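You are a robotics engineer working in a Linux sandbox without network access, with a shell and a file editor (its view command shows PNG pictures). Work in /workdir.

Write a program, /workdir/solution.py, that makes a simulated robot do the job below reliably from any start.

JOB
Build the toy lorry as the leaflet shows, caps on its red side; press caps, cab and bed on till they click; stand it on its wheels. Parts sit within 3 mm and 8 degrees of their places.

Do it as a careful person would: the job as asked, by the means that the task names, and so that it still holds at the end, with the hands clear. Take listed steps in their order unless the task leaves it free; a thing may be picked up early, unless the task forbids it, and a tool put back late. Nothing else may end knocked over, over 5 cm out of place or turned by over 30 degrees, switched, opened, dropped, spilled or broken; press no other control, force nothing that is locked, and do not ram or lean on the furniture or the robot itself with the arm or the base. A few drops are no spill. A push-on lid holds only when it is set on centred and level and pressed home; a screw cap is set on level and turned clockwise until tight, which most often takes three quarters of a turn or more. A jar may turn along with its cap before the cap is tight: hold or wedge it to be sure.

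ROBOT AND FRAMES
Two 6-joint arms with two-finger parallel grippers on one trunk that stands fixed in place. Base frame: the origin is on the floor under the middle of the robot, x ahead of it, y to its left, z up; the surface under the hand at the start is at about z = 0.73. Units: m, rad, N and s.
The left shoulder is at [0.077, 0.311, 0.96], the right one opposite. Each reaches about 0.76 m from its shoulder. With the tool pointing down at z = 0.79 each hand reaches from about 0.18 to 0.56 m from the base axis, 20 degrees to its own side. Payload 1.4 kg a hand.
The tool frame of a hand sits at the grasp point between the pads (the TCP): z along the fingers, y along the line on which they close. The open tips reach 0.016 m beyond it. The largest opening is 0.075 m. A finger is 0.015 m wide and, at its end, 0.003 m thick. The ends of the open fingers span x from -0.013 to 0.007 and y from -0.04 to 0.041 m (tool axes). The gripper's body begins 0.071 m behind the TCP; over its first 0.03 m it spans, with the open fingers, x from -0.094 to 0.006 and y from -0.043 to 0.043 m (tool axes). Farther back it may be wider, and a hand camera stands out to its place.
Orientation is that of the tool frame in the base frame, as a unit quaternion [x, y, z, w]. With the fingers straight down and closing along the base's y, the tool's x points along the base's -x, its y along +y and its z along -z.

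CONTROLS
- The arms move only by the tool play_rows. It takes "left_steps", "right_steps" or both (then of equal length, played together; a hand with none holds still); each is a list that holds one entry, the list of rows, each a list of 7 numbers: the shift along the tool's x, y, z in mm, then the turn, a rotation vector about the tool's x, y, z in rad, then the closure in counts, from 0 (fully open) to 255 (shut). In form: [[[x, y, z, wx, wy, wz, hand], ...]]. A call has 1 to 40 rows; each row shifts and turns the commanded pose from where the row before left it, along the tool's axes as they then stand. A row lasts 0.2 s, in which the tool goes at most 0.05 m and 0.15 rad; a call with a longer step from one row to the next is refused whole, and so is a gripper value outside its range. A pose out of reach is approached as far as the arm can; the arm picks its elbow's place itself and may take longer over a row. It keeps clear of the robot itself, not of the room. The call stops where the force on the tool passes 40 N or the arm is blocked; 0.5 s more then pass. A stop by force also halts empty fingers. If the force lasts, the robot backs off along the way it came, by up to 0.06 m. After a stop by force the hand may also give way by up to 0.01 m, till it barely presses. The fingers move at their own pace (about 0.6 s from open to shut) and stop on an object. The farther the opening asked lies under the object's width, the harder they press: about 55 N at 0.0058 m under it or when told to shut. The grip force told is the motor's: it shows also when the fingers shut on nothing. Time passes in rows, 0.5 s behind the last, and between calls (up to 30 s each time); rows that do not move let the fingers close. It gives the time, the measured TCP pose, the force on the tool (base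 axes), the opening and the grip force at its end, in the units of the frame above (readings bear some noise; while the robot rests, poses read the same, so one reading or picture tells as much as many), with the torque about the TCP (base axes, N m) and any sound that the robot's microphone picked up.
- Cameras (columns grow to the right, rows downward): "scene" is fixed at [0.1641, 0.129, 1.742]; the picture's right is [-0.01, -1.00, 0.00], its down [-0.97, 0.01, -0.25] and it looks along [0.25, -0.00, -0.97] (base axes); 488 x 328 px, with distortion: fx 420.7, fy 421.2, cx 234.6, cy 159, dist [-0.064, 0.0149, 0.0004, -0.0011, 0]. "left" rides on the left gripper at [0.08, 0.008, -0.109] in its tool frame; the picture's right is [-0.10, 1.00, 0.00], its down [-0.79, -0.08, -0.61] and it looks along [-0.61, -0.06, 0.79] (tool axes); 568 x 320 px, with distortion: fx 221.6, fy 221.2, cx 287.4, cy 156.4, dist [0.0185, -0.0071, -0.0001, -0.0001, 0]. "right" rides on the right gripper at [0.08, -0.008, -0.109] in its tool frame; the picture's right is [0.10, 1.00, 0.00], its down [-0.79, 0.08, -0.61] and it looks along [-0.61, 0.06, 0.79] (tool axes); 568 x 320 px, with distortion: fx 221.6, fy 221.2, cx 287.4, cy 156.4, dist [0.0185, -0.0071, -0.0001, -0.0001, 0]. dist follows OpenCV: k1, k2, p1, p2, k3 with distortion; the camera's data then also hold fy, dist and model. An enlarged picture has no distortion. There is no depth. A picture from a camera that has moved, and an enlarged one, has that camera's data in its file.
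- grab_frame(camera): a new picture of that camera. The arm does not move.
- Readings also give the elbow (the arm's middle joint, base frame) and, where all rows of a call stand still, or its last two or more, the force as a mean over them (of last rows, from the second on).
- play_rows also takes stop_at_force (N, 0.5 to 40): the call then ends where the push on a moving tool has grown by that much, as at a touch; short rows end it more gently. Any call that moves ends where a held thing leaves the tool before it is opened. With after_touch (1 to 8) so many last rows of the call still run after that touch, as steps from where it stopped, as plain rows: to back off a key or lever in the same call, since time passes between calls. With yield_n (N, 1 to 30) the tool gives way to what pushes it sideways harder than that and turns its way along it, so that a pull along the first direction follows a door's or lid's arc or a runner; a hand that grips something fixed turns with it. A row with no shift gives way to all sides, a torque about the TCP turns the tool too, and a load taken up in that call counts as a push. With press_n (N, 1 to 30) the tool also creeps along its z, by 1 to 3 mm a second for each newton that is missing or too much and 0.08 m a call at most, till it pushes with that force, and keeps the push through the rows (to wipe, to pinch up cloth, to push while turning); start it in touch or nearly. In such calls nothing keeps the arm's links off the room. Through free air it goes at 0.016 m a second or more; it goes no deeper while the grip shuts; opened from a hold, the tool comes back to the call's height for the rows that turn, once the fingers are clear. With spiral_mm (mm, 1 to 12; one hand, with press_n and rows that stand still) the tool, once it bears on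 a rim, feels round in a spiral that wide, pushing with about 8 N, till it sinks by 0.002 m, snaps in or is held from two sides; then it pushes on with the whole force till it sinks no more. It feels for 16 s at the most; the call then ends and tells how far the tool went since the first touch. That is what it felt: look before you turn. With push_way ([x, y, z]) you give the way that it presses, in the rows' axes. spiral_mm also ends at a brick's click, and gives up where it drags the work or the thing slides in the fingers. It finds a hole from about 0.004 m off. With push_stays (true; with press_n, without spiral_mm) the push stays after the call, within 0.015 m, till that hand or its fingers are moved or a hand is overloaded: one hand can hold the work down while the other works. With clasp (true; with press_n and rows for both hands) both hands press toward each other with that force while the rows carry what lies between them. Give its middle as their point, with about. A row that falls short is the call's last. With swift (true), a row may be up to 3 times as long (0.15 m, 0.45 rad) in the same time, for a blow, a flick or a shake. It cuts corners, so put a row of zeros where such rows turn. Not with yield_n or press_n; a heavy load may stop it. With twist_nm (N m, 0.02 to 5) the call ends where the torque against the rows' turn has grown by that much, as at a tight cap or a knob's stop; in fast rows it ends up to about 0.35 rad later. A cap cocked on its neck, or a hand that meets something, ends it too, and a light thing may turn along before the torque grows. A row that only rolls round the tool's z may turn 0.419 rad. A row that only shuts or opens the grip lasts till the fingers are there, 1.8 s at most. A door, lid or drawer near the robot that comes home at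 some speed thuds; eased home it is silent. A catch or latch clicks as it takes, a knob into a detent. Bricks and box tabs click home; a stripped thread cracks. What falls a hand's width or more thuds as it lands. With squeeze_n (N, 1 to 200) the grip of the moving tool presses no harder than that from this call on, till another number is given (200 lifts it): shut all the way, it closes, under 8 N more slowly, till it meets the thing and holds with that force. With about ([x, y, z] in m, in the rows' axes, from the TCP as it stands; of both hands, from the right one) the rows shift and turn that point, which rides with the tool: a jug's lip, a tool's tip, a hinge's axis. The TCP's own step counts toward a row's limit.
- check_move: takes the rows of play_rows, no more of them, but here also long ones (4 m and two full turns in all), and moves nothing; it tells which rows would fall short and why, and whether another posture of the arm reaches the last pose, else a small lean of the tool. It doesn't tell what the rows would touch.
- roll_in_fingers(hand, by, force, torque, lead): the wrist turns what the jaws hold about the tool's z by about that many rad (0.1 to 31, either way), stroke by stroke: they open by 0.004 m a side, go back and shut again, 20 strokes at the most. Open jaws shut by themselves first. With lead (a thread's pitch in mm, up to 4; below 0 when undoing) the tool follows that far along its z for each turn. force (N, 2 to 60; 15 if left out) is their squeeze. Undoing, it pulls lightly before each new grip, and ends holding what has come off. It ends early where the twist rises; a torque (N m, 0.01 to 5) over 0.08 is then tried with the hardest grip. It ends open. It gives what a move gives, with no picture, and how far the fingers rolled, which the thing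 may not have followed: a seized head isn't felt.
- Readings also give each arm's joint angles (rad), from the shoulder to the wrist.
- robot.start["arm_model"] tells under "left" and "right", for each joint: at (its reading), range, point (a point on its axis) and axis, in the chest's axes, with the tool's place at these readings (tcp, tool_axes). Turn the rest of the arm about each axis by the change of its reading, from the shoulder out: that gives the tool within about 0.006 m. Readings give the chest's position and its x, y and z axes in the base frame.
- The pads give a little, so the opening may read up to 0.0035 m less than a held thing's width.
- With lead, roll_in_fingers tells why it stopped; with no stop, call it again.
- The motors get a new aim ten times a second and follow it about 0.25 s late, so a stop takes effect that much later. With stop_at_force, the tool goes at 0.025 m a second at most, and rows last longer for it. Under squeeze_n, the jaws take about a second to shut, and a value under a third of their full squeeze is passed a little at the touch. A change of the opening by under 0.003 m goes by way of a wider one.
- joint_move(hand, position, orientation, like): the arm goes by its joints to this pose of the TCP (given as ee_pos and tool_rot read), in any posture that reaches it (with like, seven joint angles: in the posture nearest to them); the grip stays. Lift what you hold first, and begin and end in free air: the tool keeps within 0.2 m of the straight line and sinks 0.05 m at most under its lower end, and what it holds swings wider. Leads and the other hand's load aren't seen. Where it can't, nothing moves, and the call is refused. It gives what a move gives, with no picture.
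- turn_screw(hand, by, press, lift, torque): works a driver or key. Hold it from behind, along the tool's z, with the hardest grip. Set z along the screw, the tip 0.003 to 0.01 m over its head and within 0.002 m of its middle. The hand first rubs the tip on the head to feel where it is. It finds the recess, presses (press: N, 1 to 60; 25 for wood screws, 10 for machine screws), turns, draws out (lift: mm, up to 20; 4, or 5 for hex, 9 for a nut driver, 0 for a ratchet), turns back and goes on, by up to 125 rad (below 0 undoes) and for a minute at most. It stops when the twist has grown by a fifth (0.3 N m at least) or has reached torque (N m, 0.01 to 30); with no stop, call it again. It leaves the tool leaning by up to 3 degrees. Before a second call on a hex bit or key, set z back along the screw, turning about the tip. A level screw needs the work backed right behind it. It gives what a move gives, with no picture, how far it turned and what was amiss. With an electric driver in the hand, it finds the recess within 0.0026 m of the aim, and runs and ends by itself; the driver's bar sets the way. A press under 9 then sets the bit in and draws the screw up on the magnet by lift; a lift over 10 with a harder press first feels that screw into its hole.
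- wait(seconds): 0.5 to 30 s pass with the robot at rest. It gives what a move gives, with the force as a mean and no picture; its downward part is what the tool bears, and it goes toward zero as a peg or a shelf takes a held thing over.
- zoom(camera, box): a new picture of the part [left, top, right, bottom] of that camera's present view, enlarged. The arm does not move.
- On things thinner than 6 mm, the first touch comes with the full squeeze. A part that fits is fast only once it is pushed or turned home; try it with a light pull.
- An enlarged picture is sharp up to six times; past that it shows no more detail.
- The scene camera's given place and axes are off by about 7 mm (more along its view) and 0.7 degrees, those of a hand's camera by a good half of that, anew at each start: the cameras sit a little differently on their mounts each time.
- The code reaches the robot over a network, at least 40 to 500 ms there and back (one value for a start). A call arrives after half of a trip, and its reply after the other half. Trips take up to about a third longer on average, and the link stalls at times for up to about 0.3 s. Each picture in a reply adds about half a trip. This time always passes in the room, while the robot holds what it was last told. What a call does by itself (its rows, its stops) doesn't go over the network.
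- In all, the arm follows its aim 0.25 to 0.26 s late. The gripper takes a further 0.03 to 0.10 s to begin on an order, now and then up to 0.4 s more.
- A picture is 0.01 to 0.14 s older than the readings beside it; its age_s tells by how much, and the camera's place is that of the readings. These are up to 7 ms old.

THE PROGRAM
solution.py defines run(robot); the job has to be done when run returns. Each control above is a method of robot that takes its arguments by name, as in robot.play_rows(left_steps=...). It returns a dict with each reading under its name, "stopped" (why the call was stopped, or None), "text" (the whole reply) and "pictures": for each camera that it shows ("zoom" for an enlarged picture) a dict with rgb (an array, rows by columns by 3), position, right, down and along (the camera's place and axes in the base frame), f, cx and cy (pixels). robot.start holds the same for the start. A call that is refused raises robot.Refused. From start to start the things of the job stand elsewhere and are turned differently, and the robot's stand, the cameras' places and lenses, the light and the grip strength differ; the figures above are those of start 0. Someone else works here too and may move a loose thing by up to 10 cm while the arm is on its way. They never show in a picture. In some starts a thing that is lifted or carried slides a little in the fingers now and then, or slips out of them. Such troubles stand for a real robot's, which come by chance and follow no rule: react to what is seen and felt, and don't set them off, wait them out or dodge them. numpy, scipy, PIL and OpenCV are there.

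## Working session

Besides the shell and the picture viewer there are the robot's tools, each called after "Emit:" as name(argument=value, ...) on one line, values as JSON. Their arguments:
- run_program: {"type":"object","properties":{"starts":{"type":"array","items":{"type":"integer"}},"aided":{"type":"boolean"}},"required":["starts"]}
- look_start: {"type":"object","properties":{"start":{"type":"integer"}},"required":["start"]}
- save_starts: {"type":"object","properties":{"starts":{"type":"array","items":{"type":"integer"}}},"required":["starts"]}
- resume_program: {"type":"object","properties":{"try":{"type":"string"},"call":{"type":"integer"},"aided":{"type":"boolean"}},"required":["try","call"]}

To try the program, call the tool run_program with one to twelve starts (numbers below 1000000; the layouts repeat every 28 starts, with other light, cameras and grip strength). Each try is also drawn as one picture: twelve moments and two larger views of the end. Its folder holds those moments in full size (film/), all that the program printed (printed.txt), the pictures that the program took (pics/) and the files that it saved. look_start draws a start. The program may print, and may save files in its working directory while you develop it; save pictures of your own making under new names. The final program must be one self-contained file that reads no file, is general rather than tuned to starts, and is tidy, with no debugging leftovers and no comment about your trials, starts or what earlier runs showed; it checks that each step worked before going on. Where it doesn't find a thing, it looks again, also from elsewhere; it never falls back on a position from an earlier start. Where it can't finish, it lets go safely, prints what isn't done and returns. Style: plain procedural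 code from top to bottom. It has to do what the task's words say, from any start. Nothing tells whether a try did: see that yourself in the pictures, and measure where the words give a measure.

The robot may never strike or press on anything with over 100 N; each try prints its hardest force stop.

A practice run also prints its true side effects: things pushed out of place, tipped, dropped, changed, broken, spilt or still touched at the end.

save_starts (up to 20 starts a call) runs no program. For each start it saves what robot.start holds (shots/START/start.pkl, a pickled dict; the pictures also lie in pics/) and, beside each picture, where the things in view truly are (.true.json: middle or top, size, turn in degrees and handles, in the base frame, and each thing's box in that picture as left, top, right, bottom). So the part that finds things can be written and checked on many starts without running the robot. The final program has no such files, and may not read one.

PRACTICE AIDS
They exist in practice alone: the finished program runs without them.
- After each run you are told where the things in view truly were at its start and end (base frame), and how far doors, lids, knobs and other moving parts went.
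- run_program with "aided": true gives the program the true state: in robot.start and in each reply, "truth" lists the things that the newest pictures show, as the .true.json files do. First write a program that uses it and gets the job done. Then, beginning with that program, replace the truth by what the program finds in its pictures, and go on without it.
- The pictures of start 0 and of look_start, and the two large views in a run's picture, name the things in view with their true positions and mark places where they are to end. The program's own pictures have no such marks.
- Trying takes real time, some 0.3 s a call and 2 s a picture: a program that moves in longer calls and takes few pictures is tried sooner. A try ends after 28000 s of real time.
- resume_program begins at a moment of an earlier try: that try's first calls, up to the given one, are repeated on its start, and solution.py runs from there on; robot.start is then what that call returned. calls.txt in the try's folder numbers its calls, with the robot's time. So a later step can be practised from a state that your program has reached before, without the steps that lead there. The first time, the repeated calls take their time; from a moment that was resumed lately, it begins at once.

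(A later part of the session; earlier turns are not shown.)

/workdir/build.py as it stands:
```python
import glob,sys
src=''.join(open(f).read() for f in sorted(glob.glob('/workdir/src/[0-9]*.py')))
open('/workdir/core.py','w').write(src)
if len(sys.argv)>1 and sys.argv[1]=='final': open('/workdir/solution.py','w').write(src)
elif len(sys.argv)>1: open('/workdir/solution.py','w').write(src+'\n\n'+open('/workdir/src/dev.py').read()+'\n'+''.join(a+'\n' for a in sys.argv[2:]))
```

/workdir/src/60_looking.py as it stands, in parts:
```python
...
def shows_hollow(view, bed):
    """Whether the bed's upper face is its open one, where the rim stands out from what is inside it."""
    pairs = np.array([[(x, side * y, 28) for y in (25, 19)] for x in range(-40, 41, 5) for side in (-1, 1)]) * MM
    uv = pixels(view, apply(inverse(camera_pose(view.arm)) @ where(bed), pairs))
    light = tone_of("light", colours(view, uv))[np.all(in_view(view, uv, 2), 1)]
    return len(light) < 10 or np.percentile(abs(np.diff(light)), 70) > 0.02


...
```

```bash
cd /workdir && cat src/70_planning.py
```

```text
# ---------------------------------------------------------------- choosing a grip and a posture
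# A place lists the poses on its parent at which a part may end, each with a cost. The part arrives `hover` above
# them. From `rise` above them it is clear of the axle or the pegs; it may be let go up to `slide` above them.

FINGER_ENDS = np.array([(7, 0, 16), (-4.9, 0, 16), (-9, 0, 7)]) * MM
BEST_UP = leaning((0, 0, 0), 0, 15 * DEG)[2, :3]
RELEASE_OPENING = 10 * MM
LOOK_HEIGHT, LONGEST_SLIDE = 35 * MM, 42 * MM
CAMERA_ON_TOOL = np.array([80, 0, -109]) * MM
DIPS = [(pose(R=turn_x(angle * DEG)), angle**2 / 5) for angle in (0, -3.5, 3.5, -7, 7)]
MAKESHIFT, FAILED, HIDDEN, DETOUR, EASY, HARD = 8, 6, 25, 8, 25, 45


@functools.lru_cache(None)
def turns(kind):
    """The turns about its own z that leave a part looking the same."""
    step = 15 if kind in ROUND else 180 if kind == "bed" else 360
    return [pose(R=turn_z(angle * DEG)) for angle in range(0, 360, step)]


def turned_over(kind):
    return pose((0, 0, HEIGHT[kind]), turn_x(np.pi))


@functools.lru_cache(None)
def symmetries(kind):
    return turns(kind) + [turn @ turned_over(kind) for turn in turns(kind) if kind in ("wheel", "spacer")]


def pinches(kind):
    """Frames on a part along whose y the fingers can close, each with the width there and a cost."""
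    width, across, upright = WIDTH[kind] / MM, turn_z(np.pi / 2), np.eye(3)
    if kind in ROUND:
        listed = [((0, 0, 7), upright, width, 0), ((3.5, 0, 11), upright, width, MAKESHIFT)]
    elif kind == "chassis":
        listed = [((x, 0, 11), upright, width, abs(x) / 9) for x in (0, -15, 15, -60, 60)]
        listed += [((16, y, 9), turn_x(np.pi / 2), 18, 6) for y in (-14, 14)]
    elif kind == "cab":
        listed = [((0, 0, 27), upright, width, 0), ((0, 0, 20), across, 60, 3)]
        listed += [(at, upright, width, MAKESHIFT) for at in ((-24, 0, 42), (24, 0, 22))]
    else:
        listed = [((x, 0, 21), upright, width, abs(x) / 6) for x in (0, -36, 36)]
        listed += [((0, y, 14), turn_x(np.pi / 2), 28, 6) for y in (-22, 22)]
        listed += [((x, 25, 26), upright, 4, MAKESHIFT) for x in (-30, 0, 30)]
        listed += [((48, y, 26), across, 4, MAKESHIFT) for y in (-6, 6)]
    return [(pose(np.multiply(at, MM), R), width * MM, cost) for at, R, width, cost in listed]


def skews(kind, width):
    """Small turns of the hand that the part follows as the fingers shut, each with a cost."""
    tilt, twist = min(20 * DEG, 8 * MM / width), (5 if kind in ROUND else 12) * DEG
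    return [(pose(R=turn_z(b * twist) @ turn_x(a * tilt)), 2 * abs(a) + 2 * abs(b) * (kind not in ROUND))
            for a in (0, -1, 1) for b in (0, -1, 1)]


def grips(thing, makeshift):
    """Ways to hold a thing as it lies: the tool's pose on it before the fingers shut (entry) and after (T).

    The makeshift ones, near an edge or askew, serve to fetch a part that lies where it is hard to reach."""
    up, found = where(thing)[2, :3].round(1), []
    floor = (corners_of(thing, np.eye(4)) @ up).min() + (3.5 if thing.kind == "cap" else 2.5) * MM
    leans = [*range(-180, 180, 5 if makeshift or abs(up[1]) > 0.9 else 10), 45, 52, 53.5, 58]
    for (frame, width, cost), side, lean in itertools.product(pinches(thing.kind), (0, np.pi), leans):
        opening = wide_enough(width, (13 if makeshift else 18) * MM)
        ends = np.vstack([FINGER_ENDS + (0, y, 0) for y in (-opening / 2, opening / 2)])
        square = frame @ leaning((0, 0, 0), side, lean * DEG) @ pose(-PINCH)
        from_side = thing.kind == "chassis" and abs(square[1, 1] * up[1]) > 0.9 and abs(np.cos(lean * DEG)) > 0.4
        if (square[:3, 2] @ up < -0.45 or from_side) and (makeshift or cost < MAKESHIFT):
            for skew, extra in DIPS if from_side else skews(thing.kind, width)[:None if makeshift else 1]:
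                turn = frame @ skew @ inverse(frame)
                entry = turn @ square
                if not from_side:
                    entry = shifted(entry, max(floor - (apply(entry, ends) @ up).min(), 0) * up)
                if entry[:3, 2] @ up < 0.01:
                    found.append(Record(entry=entry, T=inverse(turn) @ entry, width=width, opening=opening,
                                        cost=cost + extra + makeshift * MAKESHIFT / 2))
    return found


def is_level(T):
    return T[2, 2] > -0.3


def way_out(T, rise):
    """Two steps from the tool pose T: one that draws the fingers clear, and one to where the hand can look from."""
    if is_level(T):
        return np.array([-27 * MM * T[:3, 2], -33 * MM * T[:3, 2] + 80 * MM * UP])
    return np.outer([rise, rise + LOOK_HEIGHT], UP)


def height_of(thing):
    return np.ptp(corners_of(thing, where(thing))[:, 2])


def joint_room(q):
    return np.minimum(q - JOINT_LOW, JOINT_HIGH - q) - [0, 0, 0, 0, 0.12, 0]


def strain(arm, q):
    """A cost that grows as a joint gives far or nears its end; endless beyond."""
    room = joint_room(q - arm.x[OFFSET])
    if room.min() < 0.03:
        return np.inf
    bend = give(arm, q)
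    room = np.minimum(room, joint_room(q + bend))
    return np.inf if room.min() < 0.03 else np.sum(0.12 / room) + (norm(bend) / 0.24)**4


def crowding(scene, arm, q, on_tool):
    """A cost that grows as the arm comes near things; endless where it would touch them."""
    free = freedom(scene, arm_spheres(arm, q, on_tool))
    return np.inf if free.min() < 0.1 else np.sum(2 * np.maximum(1 - free, 0) / free**2)


def hiding(scene, T, point):
    """A cost that grows as things come between this point and the camera of a hand at T."""
    cone = np.linspace((*point, 2 * MM), (*apply(T, CAMERA_ON_TOOL), 12 * MM), 24)
    return HIDDEN * np.clip(-(freedom(scene, cone[3:]) * scene.rooms).min() / (12 * MM), 0, 1)


def ill_luck(arm, T):
    """A cost for tool poses like those at which an attempt has failed."""
    return FAILED * sum(np.exp(-norm(difference(T, other) / spread(30, 15))**2) for other in arm.failed)


def best_stance(arm, scene, on_tool, options, rise, hover, slide=None, watched=None):
    """The cheapest of these (cost, tool pose, item) to come in to. A part that is put has a slide."""
    def path_cost(stance):
        heights = np.linspace(stance.low, rise, 2 + int((rise - stance.low) / (25 * MM)))
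        steps = list(np.outer([*heights, hover], UP))
        if is_level(stance.T):
            steps = steps[:1 if slide is None else None] + list(steps[0] + way_out(stance.T, rise))
        worst = 0
        for q in (joints_toward(arm, shifted(stance.T, step)) for step in steps):
            if worst < np.inf:
                worst = max(worst, crowding(scene, arm, q, on_tool) + strain(arm, q) / 2)
        if worst == np.inf or watched is None:
            return worst
        return worst + np.mean([hiding(scene, shifted(stance.T, step), watched) for step in steps[:-1]])

    stances = []
    for cost, T, item in options:
        cost += 8 * norm(T[2, :3] - BEST_UP)**2 + strain(arm, joints_at(arm, shifted(T, rise * UP))) / 4
        if cost == np.inf:
            continue
        cost += ill_luck(arm, T)
        for low in np.arange(0, (slide or 0) + MM, 6 * MM):
            lowest = strain(arm, joints_at(arm, shifted(T, low * UP)))
            stances.append((cost + low / (15 * MM) + lowest / 4, Record(T=T, item=item, low=low)))
    return cheapest(stances, path_cost)


def wide_enough(width, spare):
    return min(width + spare, FULL_OPENING)


def plan_pick(arm, thing, grip, scene):
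    """The cost of taking the thing with this grip, and the stance, whose item is the thing's turn that suits best."""
    T, corners = where(thing), corners_of(thing, where(thing))
    options = [(0, T @ turn @ grip.entry, turn) for turn in symmetries(thing.kind)
               if T[2, :3] @ turn[:3, :3] @ T[2, :3] > 0.97]
    top = None if is_level(T @ grip.entry) else (*corners.mean(0)[:2], corners[:, 2].max())
    on_tool, rise = hand_spheres(round(grip.opening / MM)), height_of(thing)
    return best_stance(arm, scene, on_tool, options, rise, rise + LOOK_HEIGHT, watched=top)


def plan_put(arm, place, grip, scene, slack=0):
    """The cost of bringing a part held with this grip to the place, and the stance, whose item is its pose there."""
    frame = where(place.parent)
    on_tool = hand_spheres(round(wide_enough(grip.width, RELEASE_OPENING) / MM))
    options = [(cost, frame @ T @ grip.T, T) for cost, T in place.poses]
    return best_stance(arm, scene, on_tool, options, place.rise, place.hover, place.slide + slack)


def scene_at(w, arm, thing, without=()):
    return obstacles(w, arm, ROOM_TO_WORK, [base_of(w, thing)], without)


def ways_to_take(w, thing, makeshift, without=()):
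    """Each arm with each grip on the thing that it can come in to, and what that costs."""
    found = []
    for arm in w.arms.values():
        scene = scene_at(w, arm, thing, without)
        for grip in grips(thing, makeshift):
            cost = grip.cost + 0.7 * (arm is not w.busy)
            found.append((cost + plan_pick(arm, thing, grip, scene)[0], (arm, grip)))
    return [way for way in found if way[0] < np.inf]


def plan_move(w, thing, place, without=(), ways=None):
    """The cheapest way for one arm to take the thing to the place, as if the things in `without` were gone."""
    scenes = {arm: obstacles(w, arm, ROOM_TO_WORK, [base_of(w, place.parent)], [thing, *without])
              for arm in w.arms.values()}
    ways = ways_to_take(w, thing, False, without) if ways is None else ways
    cost, way = cheapest(ways, lambda way: plan_put(way[0], place, way[1], scenes[way[0]])[0])
    arm, grip = way or (None, None)
    return Record(cost=cost, thing=thing, place=place, arm=arm, grip=grip)


# ---------------------------------------------------------------- the places of the parts

MIDDLE = (0.38, 0)
STOPS = (MIDDLE, (0.38, 0.22), (0.38, -0.22))
REACH, SWEEP, SWEEP_GAP = 0.69, 60 * MM, 10 * MM


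def new_place(kind, parent, poses, rise, slide=0, clicks=False):
    return Record(kind=kind, parent=parent, poses=poses, rise=rise, hover=rise + LOOK_HEIGHT, slide=slide,
                  clicks=clicks)


def place_on_axle(kind, axle, height):
    poses, rise = [(0, pose((0, 0, height)) @ turn) for turn in turns(kind)], AXLE_LENGTH - height
    return new_place(kind, axle, poses, rise, np.clip(rise - 25 * MM, 0, LONGEST_SLIDE), clicks=kind == "cap")


def place_for_chassis(jig, height):
    red_side_up = pose((0, -AXLE_HEIGHT, JIG_TOP + height + CHASSIS_WIDTH / 2), turn_x(-np.pi / 2))
    poses = [(0, pose(R=turn_z(angle)) @ red_side_up) for angle in (0, np.pi)]
    return new_place("chassis", jig, poses, AXLE_LENGTH - height, LONGEST_SLIDE)


def place_on_deck(kind, chassis):
    """The bed comes after the cab, and has to arrive above its roof."""
    place = new_place(kind, chassis, [(0, ON_DECK[kind] @ turn) for turn in turns(kind)], PEG_LENGTH, clicks=True)
    place.hover += LOOK_HEIGHT * (kind == "bed")
    return place


def place_on_table(w, thing, spots):
    poses = [(cost, T @ turn) for cost, T in spots if cost < np.inf for turn in turns(thing.kind)]
    return new_place(thing.kind, w.table, poses, 10 * MM)


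def distance_from_arms(spot):
    return min(norm((spot - base)[:2]) for base in BASE.values())


def sweep_from(T, spot):
    """The sideways shift with which the chassis at the pose T sweeps a part at this spot along."""
    return SWEEP * T[:3, 1] * np.sign(T[:3, 1] @ (spot - T[:3, 3]))


def place_for_sweeping(w, chassis, thing):
    """Poses beside a far part from which an end of the chassis can sweep it toward an arm."""
    scene, spot, poses = obstacles(w, w.busy, ROOM_TO_WORK, [thing], [chassis, thing]), spot_under(thing), []
    beside = (CHASSIS_WIDTH + WIDTH[thing.kind]) / 2 + SWEEP_GAP
    for heading, x, y in itertools.product(range(0, 360, 10), (-65 * MM, 65 * MM), (-beside, beside)):
        T = pose(spot, turn_z(heading * DEG)) @ pose((x, y, 2 * MM))
        way = sweep_from(T, spot)
        gain = distance_from_arms(spot) - distance_from_arms(spot + way)
        swept = np.vstack([load_spheres(w, part, shifted(start, share * way))
                           for part, start in ((chassis, T), (thing, where(thing))) for share in (0, 0.5, 1)])
        if gain > SWEEP / 4 and freedom(scene, swept)[1:].min() > 0.5:
            poses.append((400 * (SWEEP - gain), inverse(where(thing)) @ T))
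    return new_place("chassis", thing, poses, 20 * MM)


def free_spots(w, thing, rests, around):
    """For each rest and turn, the best free pose near the point `around` on the part of the table where the kit lay."""
    scene = obstacles(w, w.busy, 70 * MM, [w.table], [thing])
    points, found = load_spheres(w, thing, np.eye(4))[:, :3], []
    grid = [(20 * norm(np.subtract(spot, around)), spot)
            for spot in itertools.product(np.arange(0.2, 0.7, 0.025), np.arange(-0.4, 0.41, 0.025))]
    for rest in rests:
        for yaw in range(0, 360, 360 if thing.kind in ROUND and abs(rest[2, 2]) > 0.9 else 30):
            T = pose(R=turn_z(yaw * DEG)) @ rest

            def lack_of_room(spot):
                spheres = np.pad(apply(T, points) + (*spot, TABLE_Z), ((0, 0), (0, 1)))
                if (spheres[:, :2] @ w.bench[:, :2].T + w.bench[:, 2]).max() > 10 * MM:
                    return np.inf
                free = freedom(scene, spheres)[1:].min()
                return 12 * max(1 - free, 0)**2 if free > 0.15 else np.inf

            cost, spot = cheapest(grid, lack_of_room)
            if spot is not None:
                found.append((cost, shifted(T, (*spot, 0))))
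    return found


# ---------------------------------------------------------------- choosing the next move


def cost_of(move):
    return move.cost


def least_cost(ways):
    return min([cost for cost, _ in ways], default=np.inf)


def plan_laying(w, thing, rests, later, without):
    """The cheapest move of the thing to a free spot on the table; later() gives the cost of what is to follow."""
    moves, now = [], (thing.parent, thing.T)
    ways = ways_to_take(w, thing, False, without)
    if least_cost(ways) > EASY / 2 and not children(w, thing):
        ways += ways_to_take(w, thing, True, without)
    for around in STOPS:
        spots = []
        for cost, T in free_spots(w, thing, rests, around):
            thing.parent, thing.T = w.table, T
            spots.append((cost + later(), T))
            thing.parent, thing.T = now
        moves.append(plan_move(w, thing, place_on_table(w, thing, spots), without, ways))
        if moves[-1].cost < least_cost(ways) + EASY:
            break
    return min(moves, key=cost_of)


def plan_stop(w, thing, later, without=()):
    """The move that sets the thing upright on the table; failing that, one that lays it so that the next move can."""
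    def cost_of_righting():
        return least_cost(way for way in ways_to_take(w, thing, False, without) if way[1][1].T[2, 2] < -0.45)

    move = plan_laying(w, thing, w.rests[thing.kind][:1], later, without)
    if move.cost == np.inf and where(thing)[2, 2] < 0.9:
        move = plan_laying(w, thing, w.rests[thing.kind][1:], cost_of_righting, without)
        move.cost += HARD
    return move


def plan_route(w, things, place, without):
    """The first move on the cheapest route of one of these things to the place: straight, or by way of the table."""
    options = [(20 * norm(spot_under(thing) - spot_under(place.parent)), thing) for thing in things]
    straight = functools.lru_cache(None)(lambda thing: plan_move(w, thing, place, without))
    best = straight(cheapest(options, lambda thing: straight(thing).cost)[1] or things[0])
    for _, thing in sorted(options, key=lambda option: option[0]):
        if best.cost > (EASY if best.place is place else HARD):
            stop = plan_stop(w, thing, lambda: DETOUR + plan_move(w, thing, place, without).cost, without)
            best = min(best, stop, key=cost_of)
    return best


def cost_when_built(w, thing):
    """What it would cost to take the thing with the whole stack on the jig."""
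    stack = add_thing(w, "stack", w.jig, np.eye(4), spread(0, 0))
    cost = least_cost(ways_to_take(w, thing, False))
    drop_thing(w, stack)
    return cost


def next_move(w, things, plan):
    """The move that plan(without) gives; where other loose parts are in its way, one that clears a part away."""
    move = plan([])
    others = [thing for kind in PARTS for thing in loose(w, kind) if thing not in things and not children(w, thing)]
    if move.cost < 2 * DETOUR or not others:
        return move
    wanted = plan(others)

    def cost_with(other):
        without = [thing for thing in others if thing is not other]
        taking = plan_pick(wanted.arm, wanted.thing, wanted.grip, scene_at(w, wanted.arm, wanted.thing, without))[0]
        return plan_move(w, wanted.thing, wanted.place, without, [(taking, (wanted.arm, wanted.grip))]).cost

    if wanted.cost + 2 * DETOUR < move.cost:
        blocker = max(others, key=cost_with)
        return min(move, plan_stop(w, blocker, lambda: DETOUR + cost_with(blocker)), key=cost_of)
    return move
```

```bash
cd /workdir && export OMP_NUM_THREADS=1 && sed -i 's/np.percentile(abs(np.diff(light)), 70) > 0.02/np.percentile(abs(np.diff(light)), 70) > 0.12/' src/60_looking.py && python3 build.py dev && (timeout 550 python3 t_plan.py 1 5 6 > v/p1.txt 2>&1 & timeout 550 python3 t_plan.py 8 13 23 > v/p2.txt 2>&1; wait); cat v/p1.txt v/p2.txt | cut -c1-220
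```

```text
1 spa>T(0.38,-0.02):L34w/l28 spa>T(0.32,0.03):L27w/l32 whe:L5/l40 whe:L3/l20 spa:L2/l20 spa:L2/l20 cha:R200/l10 spa:L2/l20 spa:L1/l20 whe:L1/l20 whe:L1/l20 cap:L1/l20 cap:R2/l20 cha>T(0.35,0.31):L83w/l0 cha>T(0.32,-0.03)
5 spa>T(0.32,0.10):L28w/l22 spa>T(0.42,-0.05):L8/l30 whe:L3/l20 whe:L5/l40 spa:L2/l30 spa:R3/l20 cha:L19/l0 spa:L2/l20 spa:R2/l20 whe:L2/l20 whe:L4/l30 cap:R3/l30 cap:R1/l20 cha>T(0.37,0.00):L23/l90 cab:R5/l10 bed:R1/l20
6 spa>T(0.40,0.28):L32w/l21 whe:L3/l20 whe:L3/l30 spa:L2/l30 spa:L2/l30 cha:L21/l10 spa:L1/l20 spa:L2/l30 whe:L1/l20 whe:L2/l30 cap:L1/l20 cap:R2/l20 cha>T(0.36,0.08):R23/l87 cab:R2/l0 bed:R1/l20 84s
8 whe>T(0.42,0.00):L44w/l53 whe:L5/l45 whe:R6/l45 spa:L6/l45 spa:R7/l45 cha:R18/l20 spa:L6/l45 spa:L9/l54 whe:L6/l45 whe:L11/l50 cap:L6/l45 cap:R6/l45 cha>T(0.48,0.00):R21/l90 cab:R1/l20 bed:R2/l30 65s
Traceback (most recent call last):
  File "/workdir/t_plan.py", line 30, in <module>
    try: step(w,*d)
         ~~~~^^^^^^
  File "/workdir/core.py", line 2204, in stand_lorry
    chassis = find_lorry(w)
  File "/workdir/core.py", line 2183, in find_lorry
    if not known and w.stacked is not None:
                     ^^^^^^^^^
AttributeError: 'Record' object has no attribute 'stacked'
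```

```bash
cd /workdir && cat src/65_survey.py src/55_room.py src/50_motion.py
```

```text
# ---------------------------------------------------------------- looking round

NEAR_LOOK, FAR_LOOK = (0.1, 1.8, 1.42), (0.55, 1.15, 1.42)
FIRST_LOOKS = [(12, NEAR_LOOK, 0), (-22, NEAR_LOOK, 0)] + [(swing, FAR_LOOK, 0) for swing in (-55, -28, -2, 24)]
FURTHER_LOOKS = [(swing, FAR_LOOK, roll) for swing in (-42, -15, 12) for roll in (-80, 80)] + [
    (swing, NEAR_LOOK, roll) for swing in (-45, 0, 40) for roll in (-70, 70)]


def look_posture(arm, look):
    swing, reach, roll = look
    return np.r_[swing * DEG * OUTWARD[arm.hand], reach, 0, roll * DEG]


def call_on(w, arm):
    """Parks the other arm, so that this one has the table to itself."""
    for other in w.arms.values():
        if other is not arm:
            park(w, other)
    w.busy = arm


def look_from(w, arm, look):
    call_on(w, arm)
    set_opening(w, arm, 0)
    travel(w, arm, look_posture(arm, look))


def looks_toward(w, point):
    """All looks of both arms, those first that have this point well in view above the fingers."""
    def off_middle(option):
        arm, look = option
        seen = apply(inverse(tool_pose(arm.hand, look_posture(arm, look)) @ arm.mount), point)
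        return norm(seen[:2] + (0, 0.35 * seen[2])) + 0.3 * abs(seen[2] - 0.25) + 0.05 * (arm is not w.busy)

    return sorted(itertools.product(w.arms.values(), FIRST_LOOKS + FURTHER_LOOKS), key=off_middle)


def surroundings(points, margin):
    return np.vstack([points + step for step in np.r_[np.eye(3), -np.eye(3)] * margin])


def look_for(w, thing):
    """Whether the thing shows plainly where it should be, seen from where the hand is or else from elsewhere."""
    for option in [None] + looks_toward(w, where(thing)[:3, 3])[:4]:
        if option:
            look_from(w, *option)
        view = picture(w, w.busy, surroundings(corners_of(thing, where(thing)), play_of(w, thing)))
        if (thing.kind == "chassis" or share_in_view(w, view, thing) > 0.55) and thing in measure_all(w, view):
            return True
    return False


def is_sure(thing):
    """One glimpse may be of a shadow; of a thing with a front it also has to be sure which end that is."""
    return thing.seen > 2 and (thing.kind not in HAS_FRONT or thing.direction > 12)


def is_as_expected(w, view):
    """Where several known things are in view, at least one of them shows in its place."""
    due = [thing for thing in w.things if thing.seen > 2 and share_in_view(w, view, thing) > 0.6]
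    return len(due) < 2 or any(is_good(fit(w, view, thing), 0.8) for thing in due)


def look_round(w, arm, about=None):
    """Takes in what is in view, and looks closely at parts that have hardly been seen so far."""
    for _ in range(8):
        view = picture(w, arm, about)
        if is_as_expected(w, view):
            break
    notice(w, view, w.sought)
    for thing in [thing for kind in w.sought for thing in loose(w, kind) if thing.seen < 3]:
        if share_in_view(w, view, thing) > 0.5:
            thing.seen += 1
            if not measure(w, picture(w, arm, corners_of(thing, where(thing))), thing):
                drop_thing(w, thing)


def search(w, kind, count):
    """Looks over the table until so many parts of the kind are sure: first where one was seen, and round the jig."""
    for thing in loose(w, kind):
        if not is_sure(thing):
            w.last_seen[kind] = spot_under(thing)
    square = np.array([(x, y, 0) for x in (-0.1, 0.1) for y in (-0.1, 0.1)])
    for arm, look in looks_toward(w, w.last_seen.setdefault(kind, spot_under(w.jig))):
        for spot in (None, w.last_seen[kind], spot_under(w.jig)):
            if sum(map(is_sure, loose(w, kind))) >= count:
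                return
            if spot is None:
                look_from(w, arm, look)
            look_round(w, arm, None if spot is None else square + spot)


def find(w, kind):
    search(w, kind, 1)
    if not loose(w, kind):
        raise Setback(f"no {kind} is to be seen")
    return [thing for thing in loose(w, kind) if is_sure(thing)] or loose(w, kind)


def learn_camera(w, arm):
    """Finds the camera's seat from a look at the open fingers."""
    tips = np.array([(7, y, z) for y in (-55, 55) for z in (24, -30)]) * MM
    set_opening(w, arm, FULL_OPENING)
    for look in FIRST_LOOKS:
        travel(w, arm, look_posture(arm, look))
        if find_fingertips(w, picture(w, arm, apply(where(arm), tips))):
            return
    raise Setback(f"the {arm.hand} camera does not show the fingers")


def survey(w):
    """Looks over the whole table with both hands and finds the jig and the parts."""
    views = []
    for thing in children(w, w.table):
        drop_thing(w, thing)
    for arm in w.arms.values():
        call_on(w, arm)
        learn_camera(w, arm)
    for looks in (FIRST_LOOKS, FURTHER_LOOKS):
        for arm in sorted(w.arms.values(), key=lambda arm: arm is not w.busy):
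            for look in looks:
                look_from(w, arm, look)
                views.append(picture(w, arm))
            balance_colours(w, arm, [view for view in views if view.arm is arm])
        if read_survey(w, views):
            kit = [thing for thing in children(w, w.table) if thing.seen > 2]
            w.bench = ConvexHull(np.vstack([corners_of(thing, where(thing)) for thing in kit])[:, :2]).equations
            if not all(axle.seen or look_for(w, axle) for axle in w.axles):
                raise Setback("the jig shows without its axles")
            return
    raise Setback("the jig is not to be seen")


# ---------------------------------------------------------------- keeping clear of things
# The arm and its load are spheres (x, y, z, radius); all else is boxes with rounded upright edges.

PARKED = np.array([0.6, 0.0, 1.6, 1.3, 0.0, 0.0])
LINK_RADII = np.array([48, 37, 37, 37, 42, 49, 50]) * MM
ROOM_TO_TRAVEL, ROOM_TO_WORK, ROOM_TO_TOUCH = 22 * MM, 12 * MM, 2.5 * MM


@functools.lru_cache(None)
def hand_spheres(opening_mm):
    depths, backs, thicknesses = np.array(FINGER[::-1]).T
    spheres = []
    for z in (14.6, 10, 5, 0, -6, -12, -19, -27, -36, -46, -58):
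        back, r = np.interp(z, depths, backs), np.interp(z, depths, thicknesses) / 2
        spheres += [(x, side * (opening_mm / 2 + r), z, r) for side in (-1, 1)
                    for x in np.linspace(7 - r, back + r, 3 if z > 0 else 6)]
    spheres += [(x, y, -84, 15) for x in np.linspace(-82, -6, 6) for y in np.linspace(-32, 32, 5)]
    spheres += [(-44, 0, z, 38) for z in (-115, -140)] + [(89, y, -121, 15) for y in (-8, 8)]
    spheres += [(x, 0, -140 + 0.2 * x, 16) for x in (0, 20, 40, 60)]
    return np.array(spheres) * MM


def load_spheres(w, thing, T):
    """Points on a thing, and on all that sits on it, were it at the pose T."""
    spheres = []
    for member in family(w, thing):
        for s in member.shapes:
            grid = itertools.product(*[np.linspace(-h, h, 2 + int(h / (10 * MM))) for h in s.half])
            points = s.points[::1 + len(s.points) // 24] if s.is_round else s.middle + np.array(list(grid))
            spheres += list(apply(T @ inverse(where(thing)) @ where(member), points))
    return np.pad(spheres, ((0, 0), (0, 1)))


def tool_spheres(w, arm):
    loads = [load_spheres(w, thing, thing.T) for thing in children(w, arm)]
    return np.vstack([hand_spheres(round(arm.opening / MM))] + loads)


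def arm_spheres(arm, q, on_tool):
    _, elbow, end, wrist, tool = arm_chain(arm.hand, q)
    centres = np.r_[np.linspace(elbow, end, 6), [wrist[:3, 3]], apply(tool, on_tool[:, :3])] + arm.x[SHIFT]
    return np.c_[centres, np.r_[LINK_RADII, on_tool[:, 3]]]


def obstacles(w, arm, room, near=(), without=()):
    """All that the arm can hit and the room to leave around it; the things in `near` need hardly any."""
    skipped = [member for thing in children(w, arm) + list(without) for member in family(w, thing)]
    touched = [member for thing in near if thing is not w.table for member in family(w, thing)]
    boxes = [(pose((0, 0, TABLE_Z - 1)), (2, 2, 1), 0, ROOM_TO_TOUCH if near else room)]
    for thing in w.things:
        needed = ROOM_TO_TOUCH if thing in touched else room + (15 * MM if thing.kind == "leaflet" else 0)
        boxes += [(where(thing) @ pose(s.middle), s.half, s.half[0] * s.is_round, needed)
                  for s in thing.shapes if s.is_solid and thing not in skipped]
    for other in w.arms.values():
        if other is not arm and not near:
            bulk = np.array([(-44, 0, -80, 85), (0, 0, -10, 45), (80, 0, -121, 35)]) * MM
            boxes += [(pose(s[:3]), s[[3, 3, 3]], s[3], room) for s in arm_spheres(other, true_joints(other), bulk)]
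    poses, halves, corners, rooms = (np.array(column, float) for column in zip(*boxes))
    return Record(poses=poses, halves=halves[:, None], corners=corners[:, None], rooms=rooms)


def freedom(scene, spheres):
    """For each obstacle, the gap to the nearest sphere as a share of the room it should have."""
    out = abs((spheres[:, :3] - scene.poses[:, None, :3, 3]) @ scene.poses[:, :3, :3]) - scene.halves
    x, y, z = out[..., 0] + scene.corners, out[..., 1] + scene.corners, out[..., 2]
    side = np.hypot(np.maximum(x, 0), np.maximum(y, 0)) + np.minimum(np.maximum(x, y), 0) - scene.corners
    gaps = np.hypot(np.maximum(side, 0), np.maximum(z, 0)) + np.minimum(np.maximum(side, z), 0)
    return (gaps - spheres[:, 3]).min(1) / scene.rooms


def ways_out(arm, q):
    """Lists of joint angles that lead from q up into free air."""
    T = tool_at(arm, q)
    inward = -turn_z(q[0])[:, 0]
    steps = [0.05 * UP, 0.1 * UP, 0.06 * UP + 0.05 * inward, -0.06 * T[:3, 2], 0.12 * UP + 0.1 * inward]
    raised = [np.clip(joints_toward(arm, shifted(T, step)), JOINT_LOW + 0.04, JOINT_HIGH - 0.04) for step in steps]
    tucked = np.r_[q[0], PARKED[1:3], np.clip(q[1:4].sum() - PARKED[1:3].sum(), -1.3, 1.3), q[4:]]
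    return [[]] + [[r] for r in raised] + [[r, tucked] for r in raised[:4]]


def travel(w, arm, goal):
    """Takes the arm through free air to these true joint angles, by the shortest route that leaves room."""
    scene, on_tool, start = obstacles(w, arm, ROOM_TO_TRAVEL), tool_spheres(w, arm), true_joints(arm)
    ends = [(tool_at(arm, q)[:3, 3], freedom(scene, arm_spheres(arm, q, on_tool))) for q in (start, goal)]

    @functools.lru_cache(None)
    def lack(a, b):
        worst = 0
        for q in between(arm.hand, np.array(a), np.array(b), 20 * MM):
            tool = tool_at(arm, q)[:3, 3]
            wanted = np.min([free - 0.1 + norm(tool - place) / 0.2 for place, free in ends], 0)
            worst = max(worst, (np.minimum(wanted, 1) - freedom(scene, arm_spheres(arm, q, on_tool))).max())
            if worst > 0.7:
                return np.inf
        return worst

    routes = [[start] + out + back[::-1] + [goal] for out in ways_out(arm, start) for back in ways_out(arm, goal)]
    _, route = cheapest([(norm(np.diff(route, axis=0)).sum(), route) for route in routes],
                        lambda route: 20 * max(lack(tuple(a), tuple(b)) for a, b in zip(route, route[1:])))
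    if route is None:
        raise Setback(f"the {arm.hand} arm finds no free way")
    follow(w, arm, [reading_for(arm, q) for q in np.repeat(route, 2, axis=0)[2:-1]])
    if arm.adrift:
        reset_aim(w, arm)


def cheapest(options, further):
    """The lowest total cost and its item, among (cost, item) pairs whose further cost takes time to work out."""
    best = (np.inf, None)
    for cost, item in sorted(options, key=lambda option: option[0]):
        if cost >= best[0]:
            break
        cost += further(item)
        if cost < best[0]:
            best = (cost, item)
    return best


def park(w, arm):
    goal = PARKED * [OUTWARD[arm.hand], 1, 1, 1, 1, 1]
    if norm(true_joints(arm) - goal) > 0.2:
        travel(w, arm, goal)


# ---------------------------------------------------------------- moving an arm
# The joints are soft: each trails its aim by its friction and its load, so aims are set relative to the readings.

STIFFNESS = np.array([80, 80, 80, 10, 10, 10])
IDLE_LAG, LAG_PER_LOAD = np.array([3.3, 3.6, 5, 4, 4.5, 4.6]) * 1e-3, np.array([0, 1.2, 1, 5.5, 4, 0]) * 1e-3
GIVE_PER_ROW = 0.013
SLOWING_DOWN = np.r_[0:16:4, 16:1000:10] * MM


def reading_pose(reply, hand):
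    return pose(reply[hand + "_ee_pos"], Rotation.from_quat(reply[hand + "_tool_rot"]).as_matrix())


def listen(w, reply):
    w.heard += "".join(line for line in reply["text"].splitlines() if line.startswith("heard"))


def lose(w, thing, reason):
    """Gives up the attempt, for a thing has to be looked for again."""
    forget(w, thing)
    raise Setback(f"the {thing.kind} {reason}")


def take_readings(w, reply):
    for hand, arm in w.arms.items():
        note_joints(w, arm, joint_angles(hand, reading_pose(reply, hand)))
        arm.opening, arm.force = reply[hand + "_width"], np.array(reply[hand + "_contact_force"])
        arm.joints = list(reply[hand + "_joint angles"])
    listen(w, reply)


def play(w, arm, aims):
    """Plays one row for each of these joint aims. A stop, or the loss of what the hand holds, is a setback."""
    aims = np.clip(aims, JOINT_LOW, JOINT_HIGH)
    for first in range(0, len(aims), 40):
        poses = [tool_pose(arm.hand, q) for q in [arm.aim, *aims[first:first + 40]]]
        steps = [inverse(a) @ b for a, b in zip(poses, poses[1:])]
        rows = [[*(step[:3, 3] / MM).tolist(), *rotation_vector(step[:3, :3]).tolist(), arm.closure] for step in steps]
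        reply = w.robot.play_rows(**{arm.hand + "_steps": [rows]})
        take_readings(w, reply)
        arm.aim = aims[first:first + 40][-1]
        arm.adrift |= "out of reach" in reply["text"]
        if reply["stopped"]:
            arm.aim, arm.way, arm.load, arm.adrift = arm.q, np.zeros(6), 0, True
        for thing in children(w, arm):
            if arm.opening < 0.8 * arm.width - 2 * MM or "left the tool" in (reply["stopped"] or ""):
                w.rests[thing.kind] = all_rests(thing.kind)
                lose(w, thing, "has slipped out of the fingers")
        if reply["stopped"]:
            raise Setback(reply["stopped"])


def reset_aim(w, arm):
    """After a stop the aim is known only roughly. In free air, this sets it anew."""
    T, q = tool_pose(arm.hand, arm.q), arm.q
    take_readings(w, w.robot.joint_move(hand=arm.hand, position=T[:3, 3].tolist(), like=arm.joints,
                                        orientation=Rotation.from_matrix(T[:3, :3]).as_quat().tolist()))
    arm.aim, arm.way, arm.load, arm.adrift = q, np.zeros(6), 0, False


def between(hand, a, b, stride):
    """Joint angles from after a up to b, so spaced that the tool goes at most stride from one to the next."""
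    poses = [tool_pose(hand, q) for q in np.linspace(a, b, 7)]
    fastest = np.max([[norm(d[:3]), norm(d[3:])] for d in map(difference, poses[1:], poses)], 0)
    return list(np.linspace(a, b, 2 + int(6 * max(fastest / (stride, 0.13))))[1:])


def friction_lag(arm, q):
    return IDLE_LAG + LAG_PER_LOAD * abs(gravity_load(arm.hand, q))


def sag(arm, q, load):
    """How far the joints give under this weight at the pinch point."""
    heights = [apply(tool_pose(arm.hand, q + step), PINCH)[2] for step in np.eye(7, 6) * 1e-5]
    return load * (heights[6] - heights[:6]) / 1e-5 / STIFFNESS


def weight_held(w, arm):
    return sum(WEIGHT[member.kind] for thing in children(w, arm) for member in family(w, thing))


def paced(arm, aims):
    """The aims after the first, with more rows where the joints' give changes fast, for it follows only slowly."""
    changes = abs(np.diff([give(arm, aim + arm.x[OFFSET]) for aim in aims], axis=0)).max(1)
    return [row for a, b, change in zip(aims, aims[1:], changes)
            for row in np.linspace(a, b, 2 + int(change / GIVE_PER_ROW))[1:]]


def follow(w, arm, places):
    """Leads the joint readings through these places."""
    aims, last = [arm.aim], arm.q
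    lead = (arm.aim - arm.q + sag(arm, arm.q, arm.load)) / friction_lag(arm, arm.q)
    arm.load = weight_held(w, arm)
    for place in places:
        moves = abs(place - last) > 1e-3
        way = np.where(moves, np.sign(place - last), arm.way)
        kept = np.exp(-abs(place - last) / 0.3)
        lead = np.where(way == arm.way, kept * lead + (1 - kept) * way, 1.1 * way + 0.25 * lead)
        aim = place + lead * friction_lag(arm, place) - sag(arm, place, arm.load)
        aims += between(arm.hand, aims[-1], aim, 40 * MM)
        arm.way, last = way, np.where(moves, place, last)
    play(w, arm, paced(arm, aims))


def glide(w, arm, *goals):
    """Moves the tool along straight lines through these true poses, slowly as it comes to each."""
    poses = []
    for start, goal in zip((where(arm),) + goals, goals):
        step = difference(goal, start)
        length = max(norm(step[:3]), 0.1 * norm(step[3:]), MM)
        poses += [nudged(start, step * (1 - left / length)) for left in SLOWING_DOWN[SLOWING_DOWN < length][::-1]]
    follow(w, arm, [reading_for(arm, joints_toward(arm, T)) for T in poses])


def push_down(w, arm, force):
    """Sets the joint aims so far beyond where the joints are that the hand pushes down with this force."""
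    arm.way, arm.load = np.zeros(6), weight_held(w, arm)
    aim = arm.q + sag(arm, arm.q, force - arm.load)
    play(w, arm, between(arm.hand, arm.aim, aim, 10 * MM) + [aim])


def set_opening(w, arm, opening):
    closure = int(np.clip(round(255 * (1 - opening / FULL_OPENING)), 0, 255))
    if closure != arm.closure:
        arm.closure = closure
        play(w, arm, [arm.aim] * 2)
```

```bash
cd /workdir && cat t_plan.py; cat v/p1.txt v/p2.txt | cut -c1-400
```

```text
from t_off import *
import time
def truth_world(s):
    w=Record(things=[],arms={},P=np.zeros((48,48)),busy=None,variety=0,dice=np.random.default_rng(0),on_deck=[],last_seen={},setbacks=0,sought=list(PARTS),rests={k:[resting(k)] for k in PARTS})
    for k,h in enumerate(HANDS):
        w.busy=w.arms[h]=Record(kind='arm',hand=h,x=np.zeros(27),rows=np.arange(27)+27*k,q=PARKED*[OUTWARD[h],1,1,1,1,1],opening=0.0,failed=[])
    start_filter(w); w.table=add_thing(w,'table',None,pose((0,0,.73)),spread(0,0)); add_thing(w,'stand',None,np.eye(4),spread(0,0))
    T=truth(s); ax=[t for t in T if t['name']=='steel axle']; c=np.mean([t['centre'] for t in ax],0)
    w.jig=add_thing(w,'jig',w.table,pose((c[0],c[1],0),turn_z(ax[0]['yaw']*DEG)),spread(0,0))
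    w.axles=[add_thing(w,'axle',w.jig,pose((x*AXLE_X,0,JIG_TOP)),spread(0,0)) for x in (-1,1)]
    add_thing(w,'leaflet',w.table,w.jig.T@pose((0,0.15,0),turn_x(LEAFLET_SLOPE)),spread(0,0))
    for t in T:
        k=NAMES.get(t['name'])
        if k and k!='axle': add_thing(w,k,w.table,pose((*t['centre'][:2],0),turn_z(t['yaw']*DEG)),spread(0,0)).__dict__.update(direction=99,seen=9)
    for p in {1:[(0.175,0.348)],5:[(0.533,0.026)],6:[(0.532,0.074)]}.get(s,[]): add_thing(w,'spacer',w.table,pose((*p,0)),spread(0,0)).seen=9
    w.bench=ConvexHull(np.vstack([corners_of(t,where(t)) for t in children(w,w.table) if t.kind!='leaflet'])[:,:2]).equations
    return w
OUT=[]
def fake_carry(w,m):
    c,st=plan_pick(m.arm,m.thing,m.grip,scene_at(w,m.arm,m.thing)); c2,s2=plan_put(m.arm,m.place,m.grip,obstacles(w,m.arm,ROOM_TO_WORK,[base_of(w,m.place.parent)],[m.thing]))
    OUT.append('%s%s:%s%.0f%s/l%.0f'%(m.thing.kind[:3],'>T(%.2f,%.2f)'%tuple(s2.item[:2,3]) if m.place.parent is w.table else '',m.arm.hand[0].upper(),m.cost,'w' if m.grip.cost>=4 else '',np.arccos(-st.T[2,2])/DEG))
    w.busy=m.arm; seat(w,m.thing,m.place.parent,s2.item,spread(0,0))
    if m.place.parent is not w.table: w.brought=s2.item; w.heard='snap'
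core.shows_as_lorry=lambda w,c:(model_lorry(w,c),True)[1]; core.carry_out=fake_carry; core.look_for=lambda w,t:True; core.search=lambda *a:None; core.measure_all=core.picture=lambda *a:None
if __name__=='__main__':
  for s in [int(a) for a in sys.argv[1:]] or range(14):
    w=truth_world(s); t0=time.time(); OUT.clear()
    for name,step,*d in leaflet_steps()[1:]:
        w.brought,w.heard=None,''
        try: step(w,*d)
        except Setback as e: OUT.append('-' if 'to be seen' in str(e) else 'FAIL(%s)'%e)
    print(s,' '.join(OUT),'%.0fs'%(time.time()-t0),flush=True)
1 spa>T(0.38,-0.02):L34w/l28 spa>T(0.32,0.03):L27w/l32 whe:L5/l40 whe:L3/l20 spa:L2/l20 spa:L2/l20 cha:R200/l10 spa:L2/l20 spa:L1/l20 whe:L1/l20 whe:L1/l20 cap:L1/l20 cap:R2/l20 cha>T(0.35,0.31):L83w/l0 cha>T(0.32,-0.03):R30w/l83 cab:R2/l10 bed:R4/l10 295s
5 spa>T(0.32,0.10):L28w/l22 spa>T(0.42,-0.05):L8/l30 whe:L3/l20 whe:L5/l40 spa:L2/l30 spa:R3/l20 cha:L19/l0 spa:L2/l20 spa:R2/l20 whe:L2/l20 whe:L4/l30 cap:R3/l30 cap:R1/l20 cha>T(0.37,0.00):L23/l90 cab:R5/l10 bed:R1/l20 75s
6 spa>T(0.40,0.28):L32w/l21 whe:L3/l20 whe:L3/l30 spa:L2/l30 spa:L2/l30 cha:L21/l10 spa:L1/l20 spa:L2/l30 whe:L1/l20 whe:L2/l30 cap:L1/l20 cap:R2/l20 cha>T(0.36,0.08):R23/l87 cab:R2/l0 bed:R1/l20 84s
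8 whe>T(0.42,0.00):L44w/l53 whe:L5/l45 whe:R6/l45 spa:L6/l45 spa:R7/l45 cha:R18/l20 spa:L6/l45 spa:L9/l54 whe:L6/l45 whe:L11/l50 cap:L6/l45 cap:R6/l45 cha>T(0.48,0.00):R21/l90 cab:R1/l20 bed:R2/l30 65s
Traceback (most recent call last):
  File "/workdir/t_plan.py", line 30, in <module>
    try: step(w,*d)
         ~~~~^^^^^^
  File "/workdir/core.py", line 2204, in stand_lorry
    chassis = find_lorry(w)
  File "/workdir/core.py", line 2183, in find_lorry
    if not known and w.stacked is not None:
                     ^^^^^^^^^
AttributeError: 'Record' object has no attribute 'stacked'
```

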